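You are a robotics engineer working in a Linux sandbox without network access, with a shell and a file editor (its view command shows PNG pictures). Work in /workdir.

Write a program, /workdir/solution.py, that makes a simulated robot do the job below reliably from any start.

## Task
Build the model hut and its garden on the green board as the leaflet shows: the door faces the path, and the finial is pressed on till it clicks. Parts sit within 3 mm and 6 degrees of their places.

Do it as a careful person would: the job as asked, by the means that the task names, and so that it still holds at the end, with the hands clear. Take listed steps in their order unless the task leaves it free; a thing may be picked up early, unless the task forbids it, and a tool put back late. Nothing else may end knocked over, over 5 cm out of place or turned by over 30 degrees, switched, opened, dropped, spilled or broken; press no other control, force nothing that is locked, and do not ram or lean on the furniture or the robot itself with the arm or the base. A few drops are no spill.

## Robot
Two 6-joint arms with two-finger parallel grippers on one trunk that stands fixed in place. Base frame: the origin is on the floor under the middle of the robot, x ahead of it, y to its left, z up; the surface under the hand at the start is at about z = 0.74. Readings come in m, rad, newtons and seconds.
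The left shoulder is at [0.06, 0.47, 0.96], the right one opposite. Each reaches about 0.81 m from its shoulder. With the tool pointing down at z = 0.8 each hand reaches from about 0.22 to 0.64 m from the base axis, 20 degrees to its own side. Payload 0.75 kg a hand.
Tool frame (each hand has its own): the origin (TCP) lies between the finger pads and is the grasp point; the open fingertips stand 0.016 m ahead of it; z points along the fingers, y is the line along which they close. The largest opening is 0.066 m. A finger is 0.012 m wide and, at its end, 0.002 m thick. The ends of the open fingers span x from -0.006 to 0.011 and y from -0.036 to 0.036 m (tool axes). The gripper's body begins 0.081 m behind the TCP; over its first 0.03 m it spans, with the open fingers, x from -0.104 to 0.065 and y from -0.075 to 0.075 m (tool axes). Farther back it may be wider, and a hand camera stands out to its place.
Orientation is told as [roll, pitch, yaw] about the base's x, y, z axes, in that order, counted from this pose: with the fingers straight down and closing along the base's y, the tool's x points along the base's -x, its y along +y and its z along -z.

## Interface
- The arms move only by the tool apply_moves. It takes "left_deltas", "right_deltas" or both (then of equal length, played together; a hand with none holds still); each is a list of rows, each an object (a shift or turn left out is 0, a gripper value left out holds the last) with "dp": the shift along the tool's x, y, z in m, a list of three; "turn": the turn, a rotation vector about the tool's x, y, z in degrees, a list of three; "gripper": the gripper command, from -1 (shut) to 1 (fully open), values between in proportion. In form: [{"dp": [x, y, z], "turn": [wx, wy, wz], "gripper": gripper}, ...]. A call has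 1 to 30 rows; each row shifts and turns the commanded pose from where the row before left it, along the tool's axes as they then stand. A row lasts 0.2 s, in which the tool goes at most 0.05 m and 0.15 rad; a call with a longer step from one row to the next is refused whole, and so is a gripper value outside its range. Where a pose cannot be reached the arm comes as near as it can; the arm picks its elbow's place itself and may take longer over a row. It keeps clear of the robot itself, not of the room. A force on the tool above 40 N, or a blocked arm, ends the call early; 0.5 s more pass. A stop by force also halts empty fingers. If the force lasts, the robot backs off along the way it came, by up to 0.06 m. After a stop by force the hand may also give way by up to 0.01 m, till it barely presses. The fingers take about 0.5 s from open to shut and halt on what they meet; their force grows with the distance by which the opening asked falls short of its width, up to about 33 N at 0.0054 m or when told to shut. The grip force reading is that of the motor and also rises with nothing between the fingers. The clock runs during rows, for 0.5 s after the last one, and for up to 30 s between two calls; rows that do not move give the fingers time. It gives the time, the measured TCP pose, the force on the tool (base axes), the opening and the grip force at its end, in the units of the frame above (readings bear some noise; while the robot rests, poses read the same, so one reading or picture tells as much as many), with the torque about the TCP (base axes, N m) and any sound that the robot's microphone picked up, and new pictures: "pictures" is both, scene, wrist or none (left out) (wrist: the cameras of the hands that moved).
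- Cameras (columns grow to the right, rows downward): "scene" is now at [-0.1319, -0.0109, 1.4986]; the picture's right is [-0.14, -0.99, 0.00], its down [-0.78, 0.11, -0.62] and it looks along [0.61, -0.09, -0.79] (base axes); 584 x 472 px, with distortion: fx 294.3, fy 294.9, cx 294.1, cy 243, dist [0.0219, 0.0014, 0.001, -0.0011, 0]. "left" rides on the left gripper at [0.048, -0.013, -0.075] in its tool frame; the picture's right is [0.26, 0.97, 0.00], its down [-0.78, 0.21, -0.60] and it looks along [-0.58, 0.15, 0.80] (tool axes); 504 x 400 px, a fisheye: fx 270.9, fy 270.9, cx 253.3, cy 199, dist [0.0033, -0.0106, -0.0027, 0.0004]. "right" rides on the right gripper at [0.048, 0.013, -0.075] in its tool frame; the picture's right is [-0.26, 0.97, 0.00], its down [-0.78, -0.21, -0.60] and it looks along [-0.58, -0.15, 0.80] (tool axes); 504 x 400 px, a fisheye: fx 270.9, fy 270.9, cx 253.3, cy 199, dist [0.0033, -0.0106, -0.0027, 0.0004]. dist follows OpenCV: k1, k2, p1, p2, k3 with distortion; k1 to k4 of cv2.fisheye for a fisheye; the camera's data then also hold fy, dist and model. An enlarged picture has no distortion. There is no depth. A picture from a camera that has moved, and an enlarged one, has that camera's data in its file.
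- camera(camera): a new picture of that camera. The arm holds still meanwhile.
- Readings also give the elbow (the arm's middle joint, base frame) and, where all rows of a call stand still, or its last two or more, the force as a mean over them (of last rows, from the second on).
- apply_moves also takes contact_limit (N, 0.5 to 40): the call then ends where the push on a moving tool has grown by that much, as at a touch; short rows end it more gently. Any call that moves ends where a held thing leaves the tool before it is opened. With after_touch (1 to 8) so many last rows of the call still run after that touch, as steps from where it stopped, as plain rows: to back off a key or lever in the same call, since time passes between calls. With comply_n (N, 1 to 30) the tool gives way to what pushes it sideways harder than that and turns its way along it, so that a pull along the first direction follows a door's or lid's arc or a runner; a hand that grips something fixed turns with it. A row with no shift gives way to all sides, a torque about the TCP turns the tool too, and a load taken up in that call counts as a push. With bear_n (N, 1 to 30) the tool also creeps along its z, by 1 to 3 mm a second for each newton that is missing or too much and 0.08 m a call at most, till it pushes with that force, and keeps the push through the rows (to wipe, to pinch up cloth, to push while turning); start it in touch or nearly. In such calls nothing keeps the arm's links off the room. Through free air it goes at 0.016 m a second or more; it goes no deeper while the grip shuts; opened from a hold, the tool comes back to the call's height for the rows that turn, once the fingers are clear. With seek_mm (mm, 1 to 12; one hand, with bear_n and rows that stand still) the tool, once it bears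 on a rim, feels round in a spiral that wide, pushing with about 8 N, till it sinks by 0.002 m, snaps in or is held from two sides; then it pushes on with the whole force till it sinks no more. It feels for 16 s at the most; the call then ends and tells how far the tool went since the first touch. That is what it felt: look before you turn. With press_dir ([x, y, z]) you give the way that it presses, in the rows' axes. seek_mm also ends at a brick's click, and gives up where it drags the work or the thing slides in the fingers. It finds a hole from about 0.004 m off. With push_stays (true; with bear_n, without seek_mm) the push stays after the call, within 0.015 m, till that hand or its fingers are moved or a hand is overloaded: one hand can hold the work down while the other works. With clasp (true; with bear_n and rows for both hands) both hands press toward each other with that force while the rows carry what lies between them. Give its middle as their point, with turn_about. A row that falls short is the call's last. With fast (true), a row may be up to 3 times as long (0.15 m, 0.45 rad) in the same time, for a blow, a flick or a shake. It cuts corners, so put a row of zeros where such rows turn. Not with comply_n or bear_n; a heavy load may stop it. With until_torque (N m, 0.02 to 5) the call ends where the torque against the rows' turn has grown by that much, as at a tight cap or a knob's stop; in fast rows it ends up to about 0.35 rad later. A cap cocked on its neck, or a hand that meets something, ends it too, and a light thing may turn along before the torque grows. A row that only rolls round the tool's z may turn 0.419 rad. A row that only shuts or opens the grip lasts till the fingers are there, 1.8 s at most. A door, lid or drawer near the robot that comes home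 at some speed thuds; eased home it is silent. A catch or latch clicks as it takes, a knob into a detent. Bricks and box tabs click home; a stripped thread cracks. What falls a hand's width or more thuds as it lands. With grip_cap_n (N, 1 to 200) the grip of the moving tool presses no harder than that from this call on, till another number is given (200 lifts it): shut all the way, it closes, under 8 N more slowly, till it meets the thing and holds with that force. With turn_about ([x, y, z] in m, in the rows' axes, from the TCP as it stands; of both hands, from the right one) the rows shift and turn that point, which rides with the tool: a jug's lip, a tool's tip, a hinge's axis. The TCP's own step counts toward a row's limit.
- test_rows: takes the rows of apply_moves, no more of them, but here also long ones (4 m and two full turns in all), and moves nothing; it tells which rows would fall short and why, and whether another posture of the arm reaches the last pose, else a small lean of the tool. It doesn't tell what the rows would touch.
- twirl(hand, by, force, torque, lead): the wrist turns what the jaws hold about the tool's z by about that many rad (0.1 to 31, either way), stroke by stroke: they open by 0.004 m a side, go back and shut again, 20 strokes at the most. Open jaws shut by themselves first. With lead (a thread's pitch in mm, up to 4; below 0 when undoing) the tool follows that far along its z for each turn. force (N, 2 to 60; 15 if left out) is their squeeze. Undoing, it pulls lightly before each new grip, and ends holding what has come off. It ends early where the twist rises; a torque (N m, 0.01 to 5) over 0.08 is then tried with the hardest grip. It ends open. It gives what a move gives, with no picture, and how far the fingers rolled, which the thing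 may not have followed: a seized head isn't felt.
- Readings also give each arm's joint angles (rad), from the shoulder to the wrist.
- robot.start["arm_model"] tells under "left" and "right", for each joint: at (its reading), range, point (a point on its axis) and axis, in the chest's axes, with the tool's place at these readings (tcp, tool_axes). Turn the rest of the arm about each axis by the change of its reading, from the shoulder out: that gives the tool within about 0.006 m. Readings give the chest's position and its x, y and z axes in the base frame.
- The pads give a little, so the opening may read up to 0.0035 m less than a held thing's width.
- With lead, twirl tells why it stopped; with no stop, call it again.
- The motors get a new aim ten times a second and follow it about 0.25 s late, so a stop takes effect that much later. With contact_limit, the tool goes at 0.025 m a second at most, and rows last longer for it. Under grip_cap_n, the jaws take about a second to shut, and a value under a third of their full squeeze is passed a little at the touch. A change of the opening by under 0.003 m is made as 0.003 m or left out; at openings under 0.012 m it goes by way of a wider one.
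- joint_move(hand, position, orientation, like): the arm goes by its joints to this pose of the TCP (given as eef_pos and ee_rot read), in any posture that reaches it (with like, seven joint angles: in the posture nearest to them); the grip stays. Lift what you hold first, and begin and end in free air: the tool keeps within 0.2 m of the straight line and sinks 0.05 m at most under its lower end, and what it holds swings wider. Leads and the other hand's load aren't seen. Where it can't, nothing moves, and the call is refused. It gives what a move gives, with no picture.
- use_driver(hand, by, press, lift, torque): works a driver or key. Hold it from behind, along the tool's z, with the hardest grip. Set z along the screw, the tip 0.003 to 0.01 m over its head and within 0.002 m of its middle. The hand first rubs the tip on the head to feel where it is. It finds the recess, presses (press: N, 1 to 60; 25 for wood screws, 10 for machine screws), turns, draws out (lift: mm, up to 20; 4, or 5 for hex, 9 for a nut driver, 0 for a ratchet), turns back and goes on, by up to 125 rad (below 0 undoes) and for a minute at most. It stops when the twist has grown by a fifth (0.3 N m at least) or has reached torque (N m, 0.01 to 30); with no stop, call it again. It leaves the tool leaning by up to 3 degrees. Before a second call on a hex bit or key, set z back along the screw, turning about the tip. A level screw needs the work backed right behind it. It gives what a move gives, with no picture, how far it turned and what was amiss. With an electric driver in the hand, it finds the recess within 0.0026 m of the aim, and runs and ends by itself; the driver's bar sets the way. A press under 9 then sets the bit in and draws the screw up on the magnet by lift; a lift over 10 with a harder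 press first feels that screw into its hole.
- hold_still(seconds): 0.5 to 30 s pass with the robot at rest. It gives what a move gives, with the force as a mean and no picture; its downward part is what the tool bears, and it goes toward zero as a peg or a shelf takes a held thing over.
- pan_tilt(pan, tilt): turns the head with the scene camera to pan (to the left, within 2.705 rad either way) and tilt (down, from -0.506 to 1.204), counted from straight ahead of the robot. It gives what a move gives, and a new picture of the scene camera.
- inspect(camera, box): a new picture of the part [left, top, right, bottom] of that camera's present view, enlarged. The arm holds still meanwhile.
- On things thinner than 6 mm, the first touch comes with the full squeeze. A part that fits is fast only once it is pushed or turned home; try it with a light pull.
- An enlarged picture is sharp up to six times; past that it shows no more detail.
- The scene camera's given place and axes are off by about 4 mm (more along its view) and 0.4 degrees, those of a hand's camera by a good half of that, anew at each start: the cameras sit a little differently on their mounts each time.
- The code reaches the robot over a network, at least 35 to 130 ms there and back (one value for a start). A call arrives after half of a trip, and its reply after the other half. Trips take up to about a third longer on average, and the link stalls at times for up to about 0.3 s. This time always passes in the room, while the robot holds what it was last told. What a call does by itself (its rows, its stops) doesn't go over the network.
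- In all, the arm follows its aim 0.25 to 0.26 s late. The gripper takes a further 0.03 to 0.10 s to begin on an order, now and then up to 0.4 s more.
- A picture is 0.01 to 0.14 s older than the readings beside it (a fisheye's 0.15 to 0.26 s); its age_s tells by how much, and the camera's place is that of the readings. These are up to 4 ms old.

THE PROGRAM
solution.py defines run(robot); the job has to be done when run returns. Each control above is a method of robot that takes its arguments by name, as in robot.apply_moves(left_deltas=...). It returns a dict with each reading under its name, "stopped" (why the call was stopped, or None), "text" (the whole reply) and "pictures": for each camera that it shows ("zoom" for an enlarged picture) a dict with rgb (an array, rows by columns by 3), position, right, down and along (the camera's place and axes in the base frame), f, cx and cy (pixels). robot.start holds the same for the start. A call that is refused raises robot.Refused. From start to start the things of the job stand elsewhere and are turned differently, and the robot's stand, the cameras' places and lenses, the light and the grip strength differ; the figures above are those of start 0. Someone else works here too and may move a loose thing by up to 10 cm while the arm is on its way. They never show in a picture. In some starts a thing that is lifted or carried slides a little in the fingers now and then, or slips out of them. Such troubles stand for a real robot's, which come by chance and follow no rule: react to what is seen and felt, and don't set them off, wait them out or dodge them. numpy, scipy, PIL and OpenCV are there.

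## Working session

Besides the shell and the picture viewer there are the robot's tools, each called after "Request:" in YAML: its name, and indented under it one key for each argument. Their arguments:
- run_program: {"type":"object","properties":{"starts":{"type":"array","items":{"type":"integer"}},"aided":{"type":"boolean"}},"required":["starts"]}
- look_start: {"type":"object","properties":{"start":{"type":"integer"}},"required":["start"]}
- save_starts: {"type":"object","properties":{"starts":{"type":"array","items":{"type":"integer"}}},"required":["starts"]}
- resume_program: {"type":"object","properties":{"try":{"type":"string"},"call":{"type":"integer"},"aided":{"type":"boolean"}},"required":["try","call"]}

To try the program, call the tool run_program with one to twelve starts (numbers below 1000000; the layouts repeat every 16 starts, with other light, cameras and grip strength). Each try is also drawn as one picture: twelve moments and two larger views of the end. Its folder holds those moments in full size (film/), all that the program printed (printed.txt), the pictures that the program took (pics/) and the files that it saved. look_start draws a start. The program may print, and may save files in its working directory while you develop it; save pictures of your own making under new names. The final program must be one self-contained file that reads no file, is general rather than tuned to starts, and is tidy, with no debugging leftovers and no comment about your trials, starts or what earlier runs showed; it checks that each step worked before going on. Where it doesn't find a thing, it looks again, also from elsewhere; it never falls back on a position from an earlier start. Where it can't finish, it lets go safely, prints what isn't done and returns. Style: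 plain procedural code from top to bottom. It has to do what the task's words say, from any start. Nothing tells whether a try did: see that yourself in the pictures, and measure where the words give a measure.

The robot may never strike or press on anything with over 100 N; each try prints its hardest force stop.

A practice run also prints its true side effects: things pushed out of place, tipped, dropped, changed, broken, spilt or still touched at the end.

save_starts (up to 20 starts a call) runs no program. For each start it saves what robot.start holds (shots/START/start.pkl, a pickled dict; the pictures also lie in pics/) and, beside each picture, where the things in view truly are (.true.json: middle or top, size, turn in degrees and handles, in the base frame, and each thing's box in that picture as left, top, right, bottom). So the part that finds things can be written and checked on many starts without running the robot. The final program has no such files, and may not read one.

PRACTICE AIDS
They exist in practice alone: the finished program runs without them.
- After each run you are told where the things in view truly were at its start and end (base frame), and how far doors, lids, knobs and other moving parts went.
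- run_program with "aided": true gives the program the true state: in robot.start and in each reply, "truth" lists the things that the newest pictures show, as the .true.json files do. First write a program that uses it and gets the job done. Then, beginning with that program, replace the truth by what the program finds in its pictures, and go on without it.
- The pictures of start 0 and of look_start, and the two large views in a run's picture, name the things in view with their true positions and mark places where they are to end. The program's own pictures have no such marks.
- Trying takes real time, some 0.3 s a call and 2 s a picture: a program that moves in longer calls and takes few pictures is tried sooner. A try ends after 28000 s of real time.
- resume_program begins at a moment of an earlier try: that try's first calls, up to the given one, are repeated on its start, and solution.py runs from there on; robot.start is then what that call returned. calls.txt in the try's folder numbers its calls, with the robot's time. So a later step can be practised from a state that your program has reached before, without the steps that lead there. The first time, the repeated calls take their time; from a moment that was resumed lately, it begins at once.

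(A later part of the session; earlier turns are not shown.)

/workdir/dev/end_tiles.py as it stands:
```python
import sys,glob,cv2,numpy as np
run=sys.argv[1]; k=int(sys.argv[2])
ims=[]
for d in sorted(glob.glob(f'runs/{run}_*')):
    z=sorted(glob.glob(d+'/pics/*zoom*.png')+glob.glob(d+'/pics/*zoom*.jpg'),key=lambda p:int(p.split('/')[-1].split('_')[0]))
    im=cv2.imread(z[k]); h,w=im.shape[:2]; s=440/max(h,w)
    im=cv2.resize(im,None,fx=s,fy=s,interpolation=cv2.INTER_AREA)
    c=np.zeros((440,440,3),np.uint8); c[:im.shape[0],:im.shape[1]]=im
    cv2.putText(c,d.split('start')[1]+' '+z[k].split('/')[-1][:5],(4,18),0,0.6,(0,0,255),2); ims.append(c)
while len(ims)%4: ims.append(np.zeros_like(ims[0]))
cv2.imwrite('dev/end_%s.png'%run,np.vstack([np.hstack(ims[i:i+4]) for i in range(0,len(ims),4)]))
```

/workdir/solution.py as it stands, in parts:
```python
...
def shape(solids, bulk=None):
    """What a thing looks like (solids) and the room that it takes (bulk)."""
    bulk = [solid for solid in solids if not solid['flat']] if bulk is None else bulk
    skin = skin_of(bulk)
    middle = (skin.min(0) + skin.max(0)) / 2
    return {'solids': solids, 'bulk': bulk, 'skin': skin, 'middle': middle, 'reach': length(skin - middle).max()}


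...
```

Request:
run_program:
  starts: [4012,4013,4014,4015,4023,4024,4026,4028,4029,4030,4031,4033]

```text
start 4012: the program ran to its end; ended at 1720 s after 1293 calls; force stops 0; side effects: none; picture: runs/048_start4012/film.png
truly, at the start (base frame, m): green garden board middle [0.511, 0.103, 0.75], turned -83.0 degrees; grooved corner post middle [0.57, 0.495, 0.784], turned -90.0 degrees; grooved corner post middle [0.57, 0.435, 0.784], turned -90.0 degrees; grooved corner post middle [0.57, 0.375, 0.784], turned -90.0 degrees; grooved corner post middle [0.57, 0.315, 0.784], turned -90.0 degrees; plain wall panel middle [0.505, 0.35, 0.779], turned -90.0 degrees; window wall panel middle [0.44, 0.46, 0.779], turned -90.0 degrees; window wall panel middle [0.505, 0.46, 0.779], turned -90.0 degrees; door wall panel middle [0.44, 0.35, 0.779], turned -90.0 degrees; large roof tier middle [0.528, -0.147, 0.765], turned -89.0 degrees; medium roof tier middle [0.363, -0.145, 0.761], turned -89.0 degrees; small roof tier middle [0.332, -0.282, 0.763], turned -89.0 degrees; tree trunk middle [0.576, -0.286, 0.791], turned -89.0 degrees; wide tree crown middle [0.443, -0.289, 0.756], turned -89.0 degrees; small tree crown middle [0.519, -0.287, 0.758], turned -89.0 degrees; rain barrel middle [0.32, 0.46, 0.765], turned -90.0 degrees
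truly, at the end (base frame, m): green garden board middle [0.511, 0.103, 0.75], turned -83.0 degrees; grooved corner post middle [0.494, 0.174, 0.79], turned -172.0 degrees; grooved corner post middle [0.503, 0.099, 0.79], turned -82.0 degrees; grooved corner post middle [0.579, 0.109, 0.79], turned 7.0 degrees; window wall panel middle [0.541, 0.104, 0.795], turned 7.0 degrees; door wall panel middle [0.499, 0.137, 0.795], turned -83.0 degrees; large roof tier middle [0.537, 0.142, 0.843], turned -97.0 degrees; medium roof tier middle [0.536, 0.141, 0.867], turned -127.0 degrees; small roof tier middle [0.537, 0.141, 0.889], turned 97.0 degrees; tree trunk middle [0.574, 0.02, 0.797], turned -141.0 degrees; wide tree crown middle [0.574, 0.02, 0.817], turned -122.0 degrees; small tree crown middle [0.574, 0.02, 0.843], turned -128.0 degrees; rain barrel middle [0.498, 0.034, 0.771], turned 52.0 degrees; picket fence middle [0.42, 0.185, 0.771], turned -83.0 degrees; picket fence middle [0.435, 0.068, 0.771], turned 98.0 degrees; picket fence middle [0.443, 0.002, 0.771], turned -83.0 degrees
The hut and its garden are built.

start 4013: the program ran to its end; ended at 1849 s after 1325 calls; force stops 0; side effects: none; picture: runs/048_start4013/film.png
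truly, at the start (base frame, m): green garden board middle [0.397, -0.088, 0.75], turned -91.0 degrees; grooved corner post middle [0.52, 0.295, 0.784], turned -90.0 degrees; grooved corner post middle [0.52, 0.235, 0.784], turned -90.0 degrees; grooved corner post middle [0.52, 0.175, 0.784], turned -90.0 degrees; grooved corner post middle [0.52, 0.115, 0.784], turned -90.0 degrees; plain wall panel middle [0.455, 0.15, 0.779], turned -90.0 degrees; window wall panel middle [0.39, 0.26, 0.779], turned -90.0 degrees; window wall panel middle [0.455, 0.26, 0.779], turned -90.0 degrees; door wall panel middle [0.39, 0.15, 0.779], turned -90.0 degrees; large roof tier middle [0.489, -0.349, 0.765], turned -94.0 degrees; medium roof tier middle [0.325, -0.333, 0.761], turned -94.0 degrees; small roof tier middle [0.283, -0.467, 0.763], turned -94.0 degrees; tree trunk middle [0.525, -0.492, 0.791], turned -94.0 degrees; wide tree crown middle [0.393, -0.484, 0.756], turned -94.0 degrees; small tree crown middle [0.468, -0.488, 0.758], turned -94.0 degrees; rain barrel middle [0.27, 0.26, 0.765], turned -90.0 degrees
truly, at the end (base frame, m): green garden board middle [0.397, -0.088, 0.75], turned -91.0 degrees; grooved corner post middle [0.391, -0.015, 0.79], turned 89.0 degrees; grooved corner post middle [0.467, -0.017, 0.79], turned -91.0 degrees; grooved corner post middle [0.389, -0.092, 0.79], turned -91.0 degrees; grooved corner post middle [0.465, -0.093, 0.79], turned 179.0 degrees; window wall panel middle [0.428, -0.092, 0.795], turned -2.0 degrees; door wall panel middle [0.39, -0.054, 0.795], turned -91.0 degrees; large roof tier middle [0.427, -0.054, 0.843], turned -106.0 degrees; medium roof tier middle [0.427, -0.054, 0.867], turned -106.0 degrees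; small roof tier middle [0.428, -0.054, 0.889], turned 119.0 degrees; tree trunk middle [0.447, -0.18, 0.797], turned -92.0 degrees; wide tree crown middle [0.447, -0.18, 0.817], turned -91.0 degrees; small tree crown middle [0.447, -0.18, 0.843], turned 104.0 degrees; rain barrel middle [0.374, -0.154, 0.771], turned 134.0 degrees; picket fence middle [0.319, 0.005, 0.771], turned 89.0 degrees; picket fence middle [0.317, -0.112, 0.771], turned 89.0 degrees
The hut and its garden are built.

start 4014: the program ran to its end; ended at 1578 s after 1169 calls; force stops 0; side effects: none; picture: runs/048_start4014/film.png
truly, at the start (base frame, m): green garden board middle [0.377, 0.062, 0.75], turned -84.0 degrees; grooved corner post middle [0.52, 0.445, 0.784], turned -90.0 degrees; grooved corner post middle [0.52, 0.385, 0.784], turned -90.0 degrees; grooved corner post middle [0.52, 0.325, 0.784], turned -90.0 degrees; grooved corner post middle [0.52, 0.265, 0.784], turned -90.0 degrees; plain wall panel middle [0.455, 0.3, 0.779], turned -90.0 degrees; window wall panel middle [0.39, 0.41, 0.779], turned -90.0 degrees; window wall panel middle [0.455, 0.41, 0.779], turned -90.0 degrees; door wall panel middle [0.39, 0.3, 0.779], turned -90.0 degrees; large roof tier middle [0.479, -0.206, 0.765], turned -79.0 degrees; medium roof tier middle [0.316, -0.233, 0.761], turned -79.0 degrees; small roof tier middle [0.31, -0.373, 0.763], turned -79.0 degrees; tree trunk middle [0.55, -0.335, 0.791], turned -79.0 degrees; wide tree crown middle [0.42, -0.362, 0.756], turned -79.0 degrees; small tree crown middle [0.494, -0.346, 0.758], turned -79.0 degrees; rain barrel middle [0.27, 0.41, 0.765], turned -90.0 degrees
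truly, at the end (base frame, m): green garden board middle [0.377, 0.062, 0.75], turned -84.0 degrees; grooved corner post middle [0.361, 0.134, 0.79], turned -174.0 degrees; grooved corner post middle [0.37, 0.058, 0.79], turned -84.0 degrees; grooved corner post middle [0.445, 0.066, 0.79], turned 96.0 degrees; window wall panel middle [0.408, 0.062, 0.795], turned 6.0 degrees; door wall panel middle [0.365, 0.095, 0.795], turned -84.0 degrees; large roof tier middle [0.403, 0.101, 0.843], turned -158.0 degrees; medium roof tier middle [0.403, 0.1, 0.867], turned 171.0 degrees; small roof tier middle [0.403, 0.1, 0.889], turned -128.0 degrees; tree trunk middle [0.439, -0.022, 0.797], turned -68.0 degrees; wide tree crown middle [0.439, -0.022, 0.817], turned -174.0 degrees; small tree crown middle [0.439, -0.022, 0.843], turned 124.0 degrees; rain barrel middle [0.362, -0.006, 0.771], turned 115.0 degrees; picket fence middle [0.287, 0.145, 0.771], turned 96.0 degrees; picket fence middle [0.301, 0.028, 0.771], turned 96.0 degrees; picket fence middle [0.308, -0.038, 0.771], turned 96.0 degrees
The hut and its garden are built.

start 4015: the program ran to its end; ended at 2170 s after 1467 calls; force stops 0; side effects: none; picture: runs/048_start4015/film.png
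truly, at the start (base frame, m): green garden board middle [0.521, 0.098, 0.75], turned 11.0 degrees; grooved corner post middle [0.62, 0.495, 0.784], turned -90.0 degrees; grooved corner post middle [0.62, 0.435, 0.784], turned -90.0 degrees; grooved corner post middle [0.62, 0.375, 0.784], turned -90.0 degrees; grooved corner post middle [0.62, 0.315, 0.784], turned -90.0 degrees; plain wall panel middle [0.555, 0.35, 0.779], turned -90.0 degrees; window wall panel middle [0.49, 0.46, 0.779], turned -90.0 degrees; window wall panel middle [0.555, 0.46, 0.779], turned -90.0 degrees; door wall panel middle [0.49, 0.35, 0.779], turned -90.0 degrees; large roof tier middle [0.595, -0.156, 0.765], turned -93.0 degrees; medium roof tier middle [0.431, -0.141, 0.761], turned -93.0 degrees; small roof tier middle [0.39, -0.275, 0.763], turned -93.0 degrees; tree trunk middle [0.632, -0.298, 0.791], turned -93.0 degrees; wide tree crown middle [0.499, -0.292, 0.756], turned -93.0 degrees; small tree crown middle [0.575, -0.295, 0.758], turned -93.0 degrees; rain barrel middle [0.37, 0.46, 0.765], turned -90.0 degrees
truly, at the end (base frame, m): green garden board middle [0.501, 0.092, 0.75], turned -12.0 degrees; grooved corner post middle [0.427, 0.099, 0.79], turned 78.0 degrees; grooved corner post middle [0.443, 0.173, 0.79], turned 78.0 degrees; grooved corner post middle [0.501, 0.083, 0.79], turned 78.0 degrees; window wall panel middle [0.434, 0.135, 0.795], turned -102.0 degrees; door wall panel middle [0.463, 0.091, 0.795], turned -11.0 degrees; large roof tier middle [0.473, 0.129, 0.843], turned -117.0 degrees; medium roof tier middle [0.473, 0.129, 0.867], turned -162.0 degrees; small roof tier middle [0.473, 0.128, 0.889], turned -162.0 degrees; tree trunk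 middle [0.599, 0.124, 0.797], turned 80.0 degrees; wide tree crown middle [0.599, 0.124, 0.817], turned 50.0 degrees; small tree crown middle [0.599, 0.124, 0.843], turned 65.0 degrees; rain barrel middle [0.56, 0.057, 0.771], turned -179.0 degrees; picket fence middle [0.393, 0.033, 0.771], turned 168.0 degrees; picket fence middle [0.508, 0.008, 0.771], turned -12.0 degrees; picket fence middle [0.573, -0.006, 0.771], turned -12.0 degrees
The hut and its garden are built.

start 4023: the program ran to its end; ended at 1744 s after 1251 calls; force stops 0; side effects: none; picture: runs/048_start4023/film.png
truly, at the start (base frame, m): green garden board middle [0.507, 0.002, 0.75], turned -89.0 degrees; grooved corner post middle [0.62, 0.395, 0.784], turned -90.0 degrees; grooved corner post middle [0.62, 0.335, 0.784], turned -90.0 degrees; grooved corner post middle [0.62, 0.275, 0.784], turned -90.0 degrees; grooved corner post middle [0.62, 0.215, 0.784], turned -90.0 degrees; plain wall panel middle [0.555, 0.25, 0.779], turned -90.0 degrees; window wall panel middle [0.49, 0.36, 0.779], turned -90.0 degrees; window wall panel middle [0.555, 0.36, 0.779], turned -90.0 degrees; door wall panel middle [0.49, 0.25, 0.779], turned -90.0 degrees; large roof tier middle [0.596, -0.268, 0.765], turned -97.0 degrees; medium roof tier middle [0.433, -0.244, 0.761], turned -97.0 degrees; small roof tier middle [0.385, -0.376, 0.763], turned -97.0 degrees; tree trunk middle [0.625, -0.412, 0.791], turned -97.0 degrees; wide tree crown middle [0.493, -0.398, 0.756], turned -97.0 degrees; small tree crown middle [0.568, -0.406, 0.758], turned -97.0 degrees; rain barrel middle [0.37, 0.36, 0.765], turned -90.0 degrees
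truly, at the end (base frame, m): green garden board middle [0.482, 0.009, 0.75], turned -86.0 degrees; grooved corner post middle [0.47, 0.082, 0.79], turned -86.0 degrees; grooved corner post middle [0.545, 0.087, 0.79], turned -87.0 degrees; grooved corner post middle [0.474, 0.006, 0.79], turned -176.0 degrees; grooved corner post middle [0.55, 0.011, 0.79], turned -86.0 degrees; window wall panel middle [0.513, 0.008, 0.795], turned 3.0 degrees; door wall panel middle [0.472, 0.044, 0.795], turned -86.0 degrees; large roof tier middle [0.511, 0.047, 0.843], turned -132.0 degrees; medium roof tier middle [0.51, 0.046, 0.867], turned -176.0 degrees; small roof tier middle [0.509, 0.046, 0.889], turned -177.0 degrees; tree trunk middle [0.539, -0.077, 0.797], turned -102.0 degrees; wide tree crown middle [0.539, -0.077, 0.817], turned -177.0 degrees; small tree crown middle [0.539, -0.077, 0.843], turned -12.0 degrees; rain barrel middle [0.465, -0.058, 0.771], turned 49.0 degrees; picket fence middle [0.397, 0.096, 0.771], turned -86.0 degrees; picket fence middle [0.404, -0.02, 0.771], turned 94.0 degrees
The hut and its garden are built.

start 4024: the program ran to its end; ended at 2182 s after 1425 calls; force stops 0; side effects: none; picture: runs/048_start4024/film.png
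truly, at the start (base frame, m): green garden board middle [0.446, 0.059, 0.75], turned -2.0 degrees; grooved corner post middle [0.573, 0.445, 0.784], turned -91.0 degrees; grooved corner post middle [0.572, 0.385, 0.784], turned -91.0 degrees; grooved corner post middle [0.572, 0.326, 0.784], turned -91.0 degrees; grooved corner post middle [0.571, 0.266, 0.784], turned -91.0 degrees; plain wall panel middle [0.506, 0.301, 0.779], turned -91.0 degrees; window wall panel middle [0.443, 0.412, 0.779], turned -91.0 degrees; window wall panel middle [0.508, 0.411, 0.779], turned -91.0 degrees; door wall panel middle [0.441, 0.302, 0.779], turned -91.0 degrees; large roof tier middle [0.555, -0.2, 0.765], turned -101.0 degrees; medium roof tier middle [0.394, -0.163, 0.761], turned -101.0 degrees; small roof tier middle [0.335, -0.29, 0.763], turned -101.0 degrees; tree trunk middle [0.572, -0.347, 0.791], turned -101.0 degrees; wide tree crown middle [0.441, -0.321, 0.756], turned -101.0 degrees; small tree crown middle [0.516, -0.335, 0.758], turned -101.0 degrees; rain barrel middle [0.323, 0.414, 0.765], turned -91.0 degrees
truly, at the end (base frame, m): green garden board middle [0.416, 0.062, 0.75], turned 1.0 degrees; grooved corner post middle [0.344, 0.053, 0.79], turned -179.0 degrees; grooved corner post middle [0.342, 0.129, 0.79], turned -180.0 degrees; grooved corner post middle [0.42, 0.054, 0.79], turned -89.0 degrees; window wall panel middle [0.343, 0.091, 0.795], turned -89.0 degrees; door wall panel middle [0.383, 0.053, 0.795], turned 1.0 degrees; large roof tier middle [0.382, 0.093, 0.843], turned -134.0 degrees; medium roof tier middle [0.381, 0.093, 0.867], turned 166.0 degrees; small roof tier middle [0.381, 0.092, 0.889], turned -149.0 degrees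; tree trunk middle [0.505, 0.116, 0.797], turned -107.0 degrees; wide tree crown middle [0.505, 0.116, 0.817], turned 17.0 degrees; small tree crown middle [0.506, 0.116, 0.843], turned -150.0 degrees; rain barrel middle [0.483, 0.042, 0.771], turned -74.0 degrees; picket fence middle [0.326, -0.019, 0.771], turned 1.0 degrees; picket fence middle [0.442, -0.017, 0.771], turned -179.0 degrees; picket fence middle [0.51, -0.016, 0.771], turned 1.0 degrees
The hut and its garden are built.

start 4026: the program ran to its end; ended at 2078 s after 1447 calls; force stops 0; side effects: none; picture: runs/048_start4026/film.png
truly, at the start (base frame, m): green garden board middle [0.484, 0.0, 0.75], turned 26.0 degrees; grooved corner post middle [0.57, 0.395, 0.784], turned -90.0 degrees; grooved corner post middle [0.57, 0.335, 0.784], turned -90.0 degrees; grooved corner post middle [0.57, 0.275, 0.784], turned -90.0 degrees; grooved corner post middle [0.57, 0.215, 0.784], turned -90.0 degrees; plain wall panel middle [0.505, 0.25, 0.779], turned -90.0 degrees; window wall panel middle [0.44, 0.36, 0.779], turned -90.0 degrees; window wall panel middle [0.505, 0.36, 0.779], turned -90.0 degrees; door wall panel middle [0.44, 0.25, 0.779], turned -90.0 degrees; large roof tier middle [0.533, -0.247, 0.765], turned -87.0 degrees; medium roof tier middle [0.368, -0.25, 0.761], turned -87.0 degrees; small roof tier middle [0.341, -0.387, 0.763], turned -87.0 degrees; tree trunk middle [0.584, -0.385, 0.791], turned -87.0 degrees; wide tree crown middle [0.452, -0.392, 0.756], turned -87.0 degrees; small tree crown middle [0.527, -0.388, 0.758], turned -87.0 degrees; rain barrel middle [0.32, 0.36, 0.765], turned -90.0 degrees
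truly, at the end (base frame, m): green garden board middle [0.455, 0.01, 0.75], turned 5.0 degrees; grooved corner post middle [0.384, -0.005, 0.79], turned -85.0 degrees; grooved corner post middle [0.377, 0.071, 0.79], turned -85.0 degrees; grooved corner post middle [0.459, 0.002, 0.79], turned -85.0 degrees; window wall panel middle [0.38, 0.032, 0.795], turned -85.0 degrees; door wall panel middle [0.422, -0.001, 0.795], turned 5.0 degrees; large roof tier middle [0.418, 0.037, 0.843], turned -131.0 degrees; medium roof tier middle [0.418, 0.037, 0.867], turned 171.0 degrees; small roof tier middle [0.418, 0.037, 0.889], turned 155.0 degrees; tree trunk middle [0.541, 0.069, 0.797], turned -8.0 degrees; wide tree crown middle [0.541, 0.069, 0.817], turned 125.0 degrees; small tree crown middle [0.541, 0.069, 0.843], turned 170.0 degrees; rain barrel middle [0.523, -0.006, 0.771], turned -71.0 degrees; picket fence middle [0.37, -0.078, 0.771], turned 5.0 degrees; picket fence middle [0.488, -0.068, 0.771], turned -175.0 degrees; picket fence middle [0.553, -0.062, 0.771], turned 5.0 degrees
The hut and its garden are built.

start 4028: the program ran to its end; ended at 1631 s after 1230 calls; force stops 0; side effects: none; picture: runs/048_start4028/film.png
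truly, at the start (base frame, m): green garden board middle [0.511, 0.103, 0.75], turned -83.0 degrees; grooved corner post middle [0.57, 0.495, 0.784], turned -90.0 degrees; grooved corner post middle [0.57, 0.435, 0.784], turned -90.0 degrees; grooved corner post middle [0.57, 0.375, 0.784], turned -90.0 degrees; grooved corner post middle [0.57, 0.315, 0.784], turned -90.0 degrees; plain wall panel middle [0.505, 0.35, 0.779], turned -90.0 degrees; window wall panel middle [0.44, 0.46, 0.779], turned -90.0 degrees; window wall panel middle [0.505, 0.46, 0.779], turned -90.0 degrees; door wall panel middle [0.44, 0.35, 0.779], turned -90.0 degrees; large roof tier middle [0.528, -0.147, 0.765], turned -89.0 degrees; medium roof tier middle [0.363, -0.145, 0.761], turned -89.0 degrees; small roof tier middle [0.332, -0.282, 0.763], turned -89.0 degrees; tree trunk middle [0.576, -0.286, 0.791], turned -89.0 degrees; wide tree crown middle [0.443, -0.289, 0.756], turned -89.0 degrees; small tree crown middle [0.519, -0.287, 0.758], turned -89.0 degrees; rain barrel middle [0.32, 0.46, 0.765], turned -90.0 degrees
truly, at the end (base frame, m): green garden board middle [0.511, 0.103, 0.75], turned -83.0 degrees; grooved corner post middle [0.494, 0.174, 0.79], turned 97.0 degrees; grooved corner post middle [0.503, 0.099, 0.79], turned -82.0 degrees; grooved corner post middle [0.579, 0.108, 0.79], turned 7.0 degrees; window wall panel middle [0.541, 0.104, 0.795], turned 7.0 degrees; door wall panel middle [0.499, 0.136, 0.795], turned -83.0 degrees; large roof tier middle [0.537, 0.141, 0.843], turned -98.0 degrees; medium roof tier middle [0.536, 0.141, 0.867], turned -128.0 degrees; small roof tier middle [0.536, 0.141, 0.889], turned 98.0 degrees; tree trunk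 middle [0.574, 0.02, 0.797], turned -141.0 degrees; wide tree crown middle [0.574, 0.02, 0.817], turned -127.0 degrees; small tree crown middle [0.574, 0.02, 0.843], turned -127.0 degrees; rain barrel middle [0.498, 0.035, 0.771], turned 52.0 degrees; picket fence middle [0.42, 0.184, 0.771], turned -83.0 degrees; picket fence middle [0.435, 0.069, 0.771], turned 97.0 degrees; picket fence middle [0.443, 0.002, 0.771], turned -83.0 degrees
The hut and its garden are built.

start 4029: the program ran to its end; ended at 1872 s after 1302 calls; force stops 0; side effects: none; picture: runs/048_start4029/film.png
truly, at the start (base frame, m): green garden board middle [0.397, -0.088, 0.75], turned -91.0 degrees; grooved corner post middle [0.52, 0.295, 0.784], turned -90.0 degrees; grooved corner post middle [0.52, 0.235, 0.784], turned -90.0 degrees; grooved corner post middle [0.52, 0.175, 0.784], turned -90.0 degrees; grooved corner post middle [0.52, 0.115, 0.784], turned -90.0 degrees; plain wall panel middle [0.455, 0.15, 0.779], turned -90.0 degrees; window wall panel middle [0.39, 0.26, 0.779], turned -90.0 degrees; window wall panel middle [0.455, 0.26, 0.779], turned -90.0 degrees; door wall panel middle [0.39, 0.15, 0.779], turned -90.0 degrees; large roof tier middle [0.489, -0.349, 0.765], turned -94.0 degrees; medium roof tier middle [0.325, -0.333, 0.761], turned -94.0 degrees; small roof tier middle [0.283, -0.467, 0.763], turned -94.0 degrees; tree trunk middle [0.525, -0.492, 0.791], turned -94.0 degrees; wide tree crown middle [0.393, -0.484, 0.756], turned -94.0 degrees; small tree crown middle [0.468, -0.488, 0.758], turned -94.0 degrees; rain barrel middle [0.27, 0.26, 0.765], turned -90.0 degrees
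truly, at the end (base frame, m): green garden board middle [0.397, -0.089, 0.75], turned -91.0 degrees; grooved corner post middle [0.391, -0.015, 0.79], turned 89.0 degrees; grooved corner post middle [0.467, -0.017, 0.79], turned -92.0 degrees; grooved corner post middle [0.389, -0.092, 0.79], turned -91.0 degrees; grooved corner post middle [0.465, -0.093, 0.79], turned -1.0 degrees; window wall panel middle [0.427, -0.092, 0.795], turned -1.0 degrees; door wall panel middle [0.39, -0.054, 0.795], turned -91.0 degrees; large roof tier middle [0.428, -0.055, 0.843], turned 104.0 degrees; medium roof tier middle [0.427, -0.054, 0.867], turned -92.0 degrees; small roof tier middle [0.427, -0.055, 0.889], turned 119.0 degrees; tree trunk middle [0.447, -0.18, 0.797], turned -92.0 degrees; wide tree crown middle [0.446, -0.18, 0.817], turned -76.0 degrees; small tree crown middle [0.447, -0.18, 0.843], turned 103.0 degrees; rain barrel middle [0.374, -0.154, 0.771], turned 118.0 degrees; picket fence middle [0.319, 0.006, 0.771], turned 89.0 degrees; picket fence middle [0.317, -0.112, 0.771], turned 89.0 degrees
The hut and its garden are built.

start 4030: the program ran to its end; ended at 1522 s after 1123 calls; force stops 0; side effects: none; picture: runs/048_start4030/film.png
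truly, at the start (base frame, m): green garden board middle [0.377, 0.062, 0.75], turned -84.0 degrees; grooved corner post middle [0.52, 0.445, 0.784], turned -90.0 degrees; grooved corner post middle [0.52, 0.385, 0.784], turned -90.0 degrees; grooved corner post middle [0.52, 0.325, 0.784], turned -90.0 degrees; grooved corner post middle [0.52, 0.265, 0.784], turned -90.0 degrees; plain wall panel middle [0.455, 0.3, 0.779], turned -90.0 degrees; window wall panel middle [0.39, 0.41, 0.779], turned -90.0 degrees; window wall panel middle [0.455, 0.41, 0.779], turned -90.0 degrees; door wall panel middle [0.39, 0.3, 0.779], turned -90.0 degrees; large roof tier middle [0.479, -0.206, 0.765], turned -79.0 degrees; medium roof tier middle [0.316, -0.233, 0.761], turned -79.0 degrees; small roof tier middle [0.31, -0.373, 0.763], turned -79.0 degrees; tree trunk middle [0.55, -0.334, 0.791], turned -79.0 degrees; wide tree crown middle [0.42, -0.361, 0.756], turned -79.0 degrees; small tree crown middle [0.494, -0.346, 0.758], turned -79.0 degrees; rain barrel middle [0.27, 0.41, 0.765], turned -90.0 degrees
truly, at the end (base frame, m): green garden board middle [0.377, 0.062, 0.75], turned -84.0 degrees; grooved corner post middle [0.361, 0.134, 0.79], turned -174.0 degrees; grooved corner post middle [0.37, 0.058, 0.79], turned -84.0 degrees; grooved corner post middle [0.445, 0.066, 0.79], turned 96.0 degrees; window wall panel middle [0.407, 0.062, 0.795], turned 7.0 degrees; door wall panel middle [0.365, 0.095, 0.795], turned -83.0 degrees; large roof tier middle [0.403, 0.101, 0.843], turned -158.0 degrees; medium roof tier middle [0.403, 0.101, 0.867], turned 172.0 degrees; small roof tier middle [0.403, 0.1, 0.889], turned -127.0 degrees; tree trunk middle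 [0.438, -0.022, 0.797], turned -69.0 degrees; wide tree crown middle [0.439, -0.022, 0.817], turned -174.0 degrees; small tree crown middle [0.439, -0.022, 0.843], turned 111.0 degrees; rain barrel middle [0.363, -0.006, 0.771], turned 111.0 degrees; picket fence middle [0.287, 0.145, 0.771], turned 96.0 degrees; picket fence middle [0.3, 0.028, 0.771], turned 96.0 degrees; picket fence middle [0.308, -0.039, 0.771], turned 96.0 degrees
The hut and its garden are built.

start 4031: the program ran to its end; ended at 2116 s after 1442 calls; force stops 0; side effects: none; picture: runs/048_start4031/film.png
truly, at the start (base frame, m): green garden board middle [0.521, 0.098, 0.75], turned 11.0 degrees; grooved corner post middle [0.62, 0.495, 0.784], turned -90.0 degrees; grooved corner post middle [0.62, 0.435, 0.784], turned -90.0 degrees; grooved corner post middle [0.62, 0.375, 0.784], turned -90.0 degrees; grooved corner post middle [0.62, 0.315, 0.784], turned -90.0 degrees; plain wall panel middle [0.555, 0.35, 0.779], turned -90.0 degrees; window wall panel middle [0.49, 0.46, 0.779], turned -90.0 degrees; window wall panel middle [0.555, 0.46, 0.779], turned -90.0 degrees; door wall panel middle [0.49, 0.35, 0.779], turned -90.0 degrees; large roof tier middle [0.595, -0.156, 0.765], turned -93.0 degrees; medium roof tier middle [0.431, -0.141, 0.761], turned -93.0 degrees; small roof tier middle [0.39, -0.275, 0.763], turned -93.0 degrees; tree trunk middle [0.632, -0.298, 0.791], turned -93.0 degrees; wide tree crown middle [0.499, -0.292, 0.756], turned -93.0 degrees; small tree crown middle [0.575, -0.295, 0.758], turned -93.0 degrees; rain barrel middle [0.37, 0.46, 0.765], turned -90.0 degrees
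truly, at the end (base frame, m): green garden board middle [0.5, 0.092, 0.75], turned -12.0 degrees; grooved corner post middle [0.426, 0.099, 0.79], turned 78.0 degrees; grooved corner post middle [0.442, 0.174, 0.79], turned 78.0 degrees; grooved corner post middle [0.501, 0.084, 0.79], turned 78.0 degrees; window wall panel middle [0.433, 0.135, 0.795], turned -102.0 degrees; door wall panel middle [0.463, 0.092, 0.795], turned -12.0 degrees; large roof tier middle [0.472, 0.129, 0.843], turned -122.0 degrees; medium roof tier middle [0.472, 0.128, 0.867], turned -177.0 degrees; small roof tier middle [0.472, 0.128, 0.889], turned -163.0 degrees; tree trunk middle [0.598, 0.125, 0.797], turned 97.0 degrees; wide tree crown middle [0.598, 0.125, 0.817], turned 95.0 degrees; small tree crown middle [0.599, 0.125, 0.843], turned -115.0 degrees; rain barrel middle [0.559, 0.057, 0.771], turned -179.0 degrees; picket fence middle [0.393, 0.033, 0.771], turned 168.0 degrees; picket fence middle [0.507, 0.009, 0.771], turned -12.0 degrees; picket fence middle [0.573, -0.005, 0.771], turned -12.0 degrees
The hut and its garden are built.

start 4033: the program ran to its end; ended at 2068 s after 1418 calls; force stops 0; side effects: none; picture: runs/048_start4033/film.png
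truly, at the start (base frame, m): green garden board middle [0.452, 0.008, 0.75], turned -8.0 degrees; grooved corner post middle [0.52, 0.395, 0.784], turned -90.0 degrees; grooved corner post middle [0.52, 0.335, 0.784], turned -90.0 degrees; grooved corner post middle [0.52, 0.275, 0.784], turned -90.0 degrees; grooved corner post middle [0.52, 0.215, 0.784], turned -90.0 degrees; plain wall panel middle [0.455, 0.25, 0.779], turned -90.0 degrees; window wall panel middle [0.39, 0.36, 0.779], turned -90.0 degrees; window wall panel middle [0.455, 0.36, 0.779], turned -90.0 degrees; door wall panel middle [0.39, 0.25, 0.779], turned -90.0 degrees; large roof tier middle [0.485, -0.231, 0.765], turned -93.0 degrees; medium roof tier middle [0.32, -0.217, 0.761], turned -93.0 degrees; small roof tier middle [0.28, -0.352, 0.763], turned -93.0 degrees; tree trunk middle [0.523, -0.373, 0.791], turned -93.0 degrees; wide tree crown middle [0.39, -0.367, 0.756], turned -93.0 degrees; small tree crown middle [0.466, -0.37, 0.758], turned -93.0 degrees; rain barrel middle [0.27, 0.36, 0.765], turned -90.0 degrees
truly, at the end (base frame, m): green garden board middle [0.452, 0.007, 0.75], turned -8.0 degrees; grooved corner post middle [0.379, 0.009, 0.79], turned -98.0 degrees; grooved corner post middle [0.389, 0.085, 0.79], turned -98.0 degrees; grooved corner post middle [0.454, -0.001, 0.79], turned -8.0 degrees; window wall panel middle [0.384, 0.047, 0.795], turned -97.0 degrees; door wall panel middle [0.417, 0.004, 0.795], turned -8.0 degrees; large roof tier middle [0.421, 0.043, 0.843], turned 172.0 degrees; medium roof tier middle [0.422, 0.043, 0.867], turned -175.0 degrees; small roof tier middle [0.422, 0.042, 0.889], turned 157.0 degrees; tree trunk middle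 [0.549, 0.047, 0.797], turned -8.0 degrees; wide tree crown middle [0.548, 0.047, 0.817], turned -68.0 degrees; small tree crown middle [0.548, 0.046, 0.843], turned -8.0 degrees; rain barrel middle [0.515, -0.023, 0.771], turned -143.0 degrees; picket fence middle [0.35, -0.059, 0.771], turned -8.0 degrees; picket fence middle [0.465, -0.075, 0.771], turned 172.0 degrees; picket fence middle [0.533, -0.084, 0.771], turned -8.0 degrees
The hut and its garden are built.
```

```bash
cd /workdir; python3 dev/end_tiles.py 048 -1; python3 - <<'EOF'
src=open('dev/chk047.py').read()
head,tail=src.split("H=np.array")
D='''import numpy as np
D={
4012:((511,103,-83),dict(post=[(494,174,-172),(503,99,-82),(579,109,7)],wall=[(541,104,7)],door=[(499,137,-83)],roof=[(537,142),(536,141),(537,141)],tree=[(574,20)],barrel=[(498,34)],fence=[(420,185,-83),(435,68,98),(443,2,-83)])),
4013:((397,-88,-91),dict(post=[(391,-15,89),(467,-17,-91),(389,-92,-91),(465,-93,179)],wall=[(428,-92,-2)],door=[(390,-54,-91)],roof=[(427,-54),(428,-54)],tree=[(447,-180)],barrel=[(374,-154)],fence=[(319,5,89),(317,-112,89)])),
4014:((377,62,-84),dict(post=[(361,134,-174),(370,58,-84),(445,66,96)],wall=[(408,62,6)],door=[(365,95,-84)],roof=[(403,101),(403,100)],tree=[(439,-22)],barrel=[(362,-6)],fence=[(287,145,96),(301,28,96),(308,-38,96)])),
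4015:((501,92,-12),dict(post=[(427,99,78),(443,173,78),(501,83,78)],wall=[(434,135,-102)],door=[(463,91,-11)],roof=[(473,129),(473,128)],tree=[(599,124)],barrel=[(560,57)],fence=[(393,33,168),(508,8,-12),(573,-6,-12)])),
4023:((482,9,-86),dict(post=[(470,82,-86),(545,87,-87),(474,6,-176),(550,11,-86)],wall=[(513,8,3)],door=[(472,44,-86)],roof=[(511,47),(510,46),(509,46)],tree=[(539,-77)],barrel=[(465,-58)],fence=[(397,96,-86),(404,-20,94)])),
4024:((416,62,1),dict(post=[(344,53,-179),(342,129,-180),(420,54,-89)],wall=[(343,91,-89)],door=[(383,53,1)],roof=[(382,93),(381,93),(381,92)],tree=[(505,116),(506,116)],barrel=[(483,42)],fence=[(326,-19,1),(442,-17,-179),(510,-16,1)])),
4026:((455,10,5),dict(post=[(384,-5,-85),(377,71,-85),(459,2,-85)],wall=[(380,32,-85)],door=[(422,-1,5)],roof=[(418,37)],tree=[(541,69)],barrel=[(523,-6)],fence=[(370,-78,5),(488,-68,-175),(553,-62,5)])),
4028:((511,103,-83),dict(post=[(494,174,97),(503,99,-82),(579,108,7)],wall=[(541,104,7)],door=[(499,136,-83)],roof=[(537,141),(536,141)],tree=[(574,20)],barrel=[(498,35)],fence=[(420,184,-83),(435,69,97),(443,2,-83)])),
4029:((397,-89,-91),dict(post=[(391,-15,89),(467,-17,-92),(389,-92,-91),(465,-93,-1)],wall=[(427,-92,-1)],door=[(390,-54,-91)],roof=[(428,-55),(427,-54),(427,-55)],tree=[(447,-180),(446,-180)],barrel=[(374,-154)],fence=[(319,6,89),(317,-112,89)])),
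4030:((377,62,-84),dict(post=[(361,134,-174),(370,58,-84),(445,66,96)],wall=[(407,62,7)],door=[(365,95,-83)],roof=[(403,101),(403,100)],tree=[(438,-22),(439,-22)],barrel=[(363,-6)],fence=[(287,145,96),(300,28,96),(308,-39,96)])),
4031:((500,92,-12),dict(post=[(426,99,78),(442,174,78),(501,84,78)],wall=[(433,135,-102)],door=[(463,92,-12)],roof=[(472,129),(472,128)],tree=[(598,125),(599,125)],barrel=[(559,57)],fence=[(393,33,168),(507,9,-12),(573,-5,-12)])),
4033:((452,7,-8),dict(post=[(379,9,-98),(389,85,-98),(454,-1,-8)],wall=[(384,47,-97)],door=[(417,4,-8)],roof=[(421,43),(422,43),(422,42)],tree=[(549,47),(548,47),(548,46)],barrel=[(515,-23)],fence=[(350,-59,-8),(465,-75,172),(533,-84,-8)])),
}
'''
exec(D+"H=np.array"+tail)
EOF
cmp solution.py runs/048_start4033/solution.py && cmp solution.py runs/047_start4000/solution.py && echo "same file in both batches"; grep -n "snap" solution.py
```

```text
4012 post 0.7 wall 0.4 door 0.3 roof 0.8 tree 0.4 barrel 1.1 fence 0.6 | worst turn 1
4013 post 1.1 wall 1.2 door 1.2 roof 0.8 tree 1.2 barrel 0.4 fence 0.6 | worst turn 1
4014 post 0.7 wall 0.9 door 1.0 roof 1.1 tree 0.9 barrel 0.1 fence 1.2 | worst turn 0
4015 post 1.4 wall 2.4 door 2.1 roof 0.6 tree 0.9 barrel 1.0 fence 1.5 | worst turn 1
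4023 post 1.3 wall 0.9 door 0.8 roof 1.8 tree 1.2 barrel 0.5 fence 1.5 | worst turn 1
4024 post 0.9 wall 0.6 door 1.9 roof 2.2 tree 1.0 barrel 1.1 fence 0.8 | worst turn 1
4026 post 1.2 wall 1.6 door 1.2 roof 0.5 tree 1.1 barrel 0.4 fence 1.2 | worst turn 0
4028 post 0.5 wall 0.4 door 0.8 roof 0.6 tree 0.4 barrel 0.8 fence 0.7 | worst turn 1
4029 post 1.1 wall 0.5 door 0.4 roof 0.8 tree 1.4 barrel 0.6 fence 1.7 | worst turn 1
4030 post 0.7 wall 0.2 door 1.0 roof 1.1 tree 0.9 barrel 1.0 fence 1.5 | worst turn 1
4031 post 1.0 wall 2.4 door 1.2 roof 0.6 tree 1.2 barrel 1.0 fence 0.9 | worst turn 0
4033 post 0.5 wall 0.2 door 0.8 roof 1.5 tree 1.2 barrel 1.2 fence 1.5 | worst turn 1
same file in both batches
504:def snapshot(world):
509:    """Sets all estimates a step away from a snapshot."""
519:    return snapshot(world), world['cover'].copy()
927:    homes = snapshot(world)
1827:        if not creep(world, arm, shift, TIP, push) or 'snap' in world['sounds']:
2263:                if 'snap' not in world['sounds']:
2280:    if 'snap' not in world['sounds']:
```

View /workdir/dev/end_048.png

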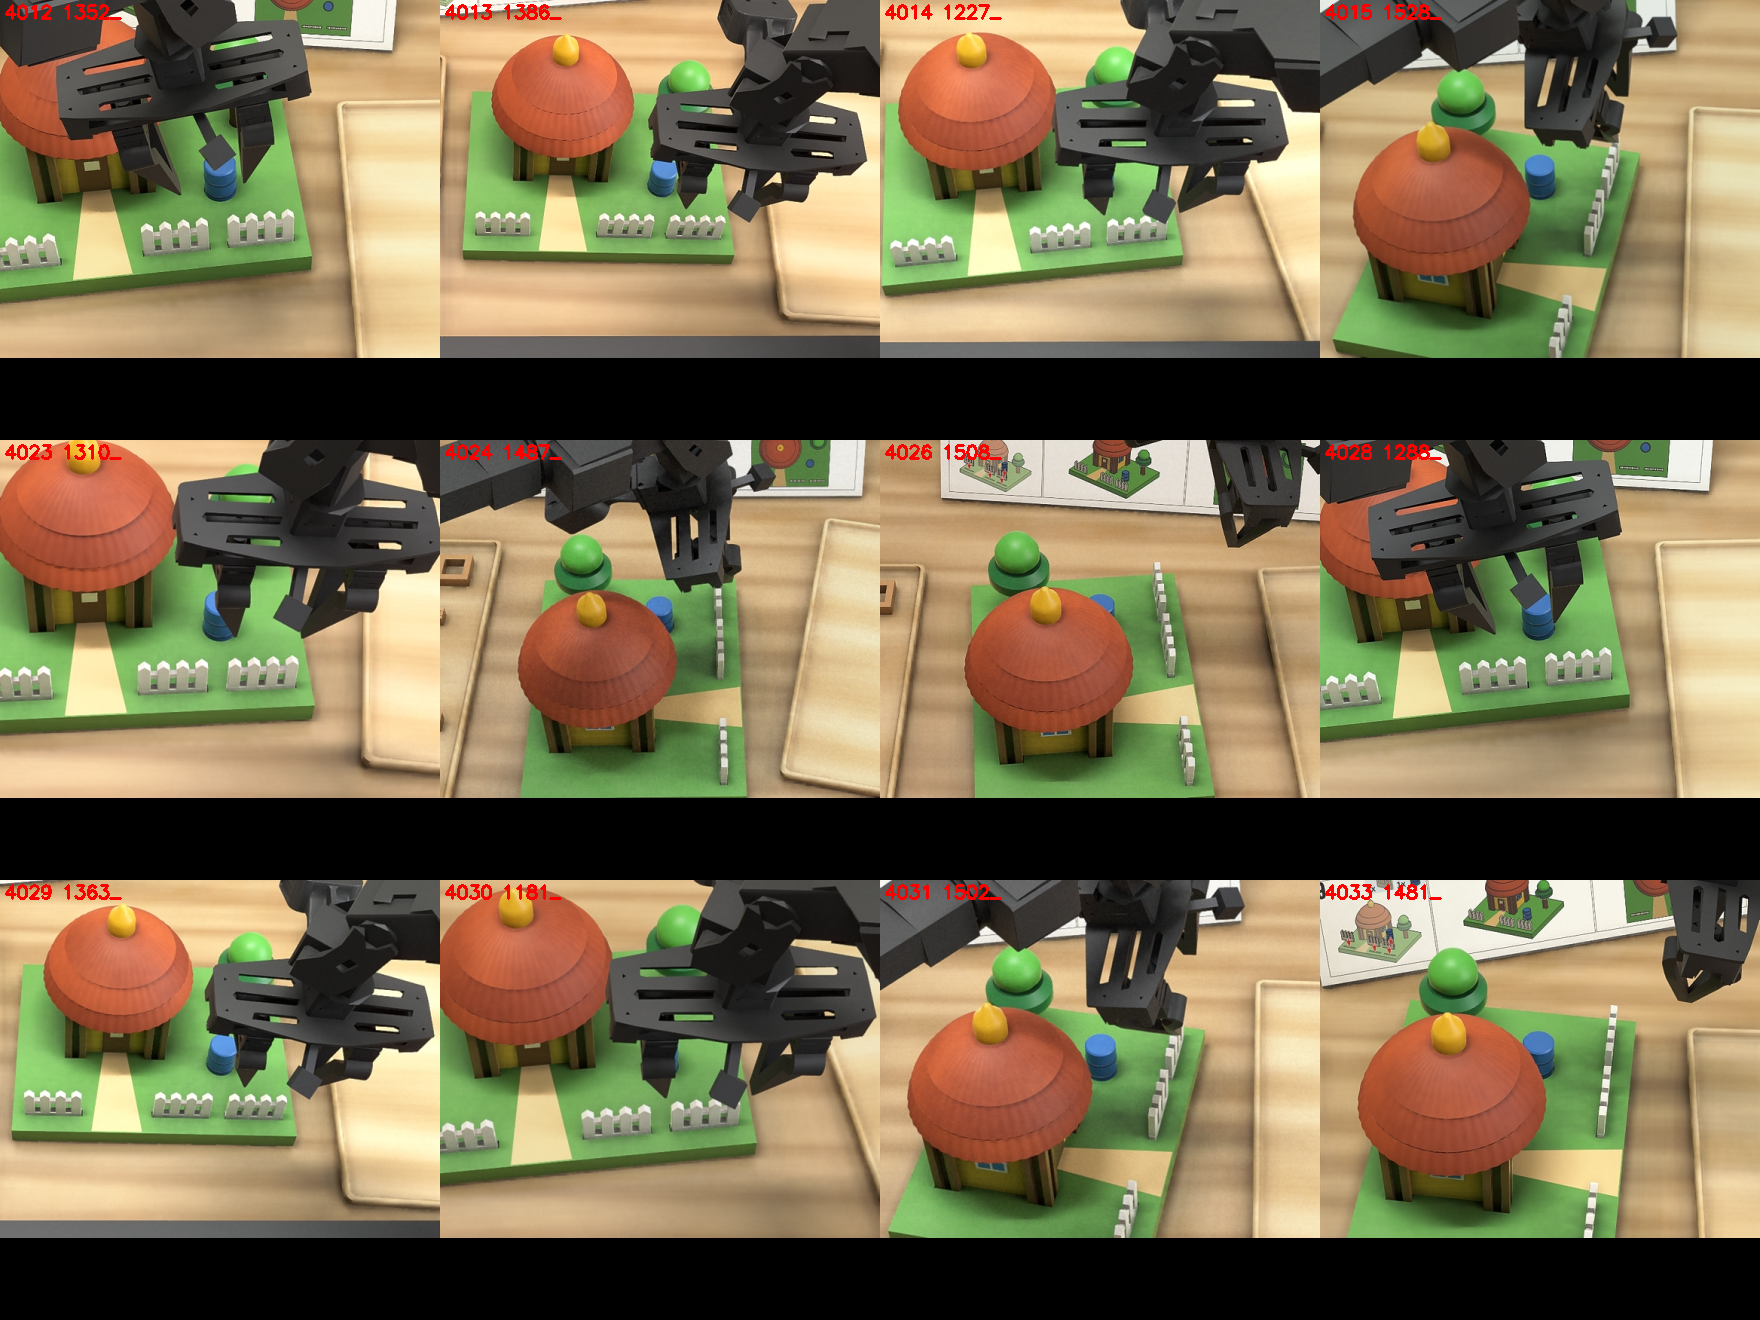

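```bash
cd /workdir; python3 - <<'EOF'
import glob,cv2,numpy as np
rows=[]
for s in (4012,4028):
    f=sorted(glob.glob(f'runs/048_start{s}/film/11_*'))[0]
    im=cv2.imread(f); h,w=im.shape[:2]
    hsv=cv2.cvtColor(im,cv2.COLOR_BGR2HSV)
    m=((hsv[...,0]>40)&(hsv[...,0]<70)&(hsv[...,1]>80)).astype(np.uint8); m[:h//3]=0
    n,l,st,c=cv2.connectedComponentsWithStats(m); i=1+st[1:,4].argmax(); x,y=c[i].astype(int)
    r=int(h*0.13); crop=cv2.resize(im[y-r-15:y+r-15,x-r:x+r],(h,h),interpolation=cv2.INTER_CUBIC)
    rows.append(np.hstack([im,crop]))
cv2.imwrite('dev/m.png',np.vstack(rows))
EOF
python3 dev/lint.py solution.py; rm -rf __pycache__
```

```text
unused ['run']
lines 2282 longest 120
```

View /workdir/dev/m.png

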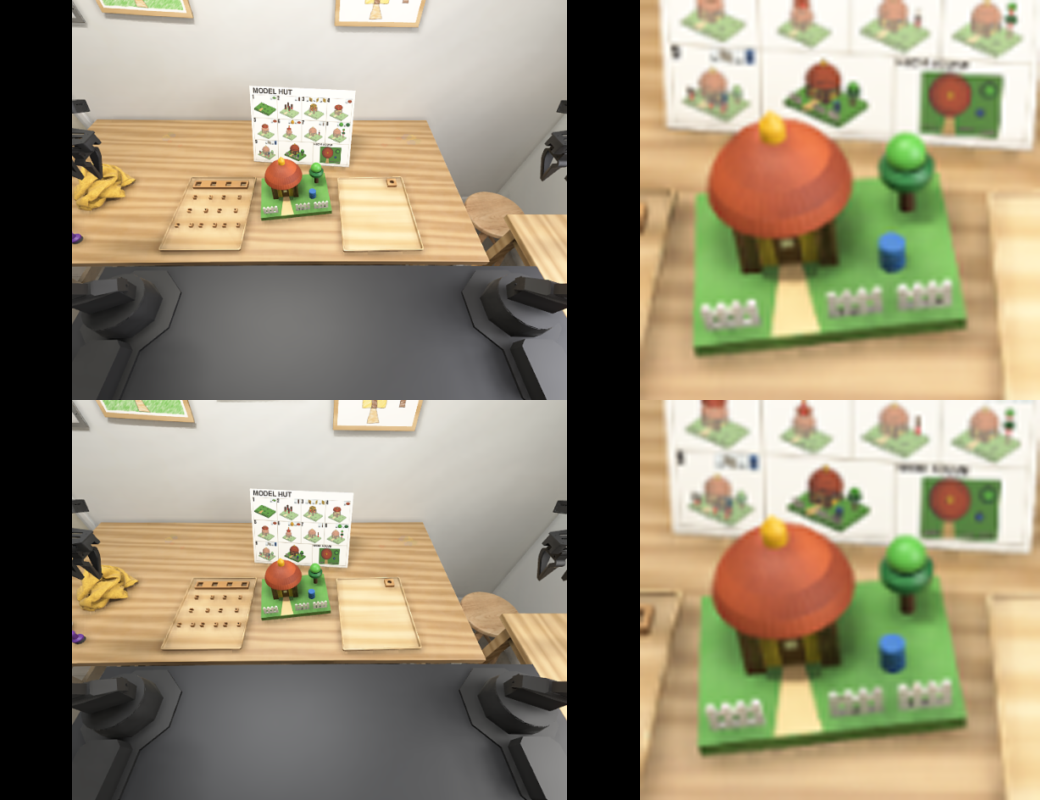

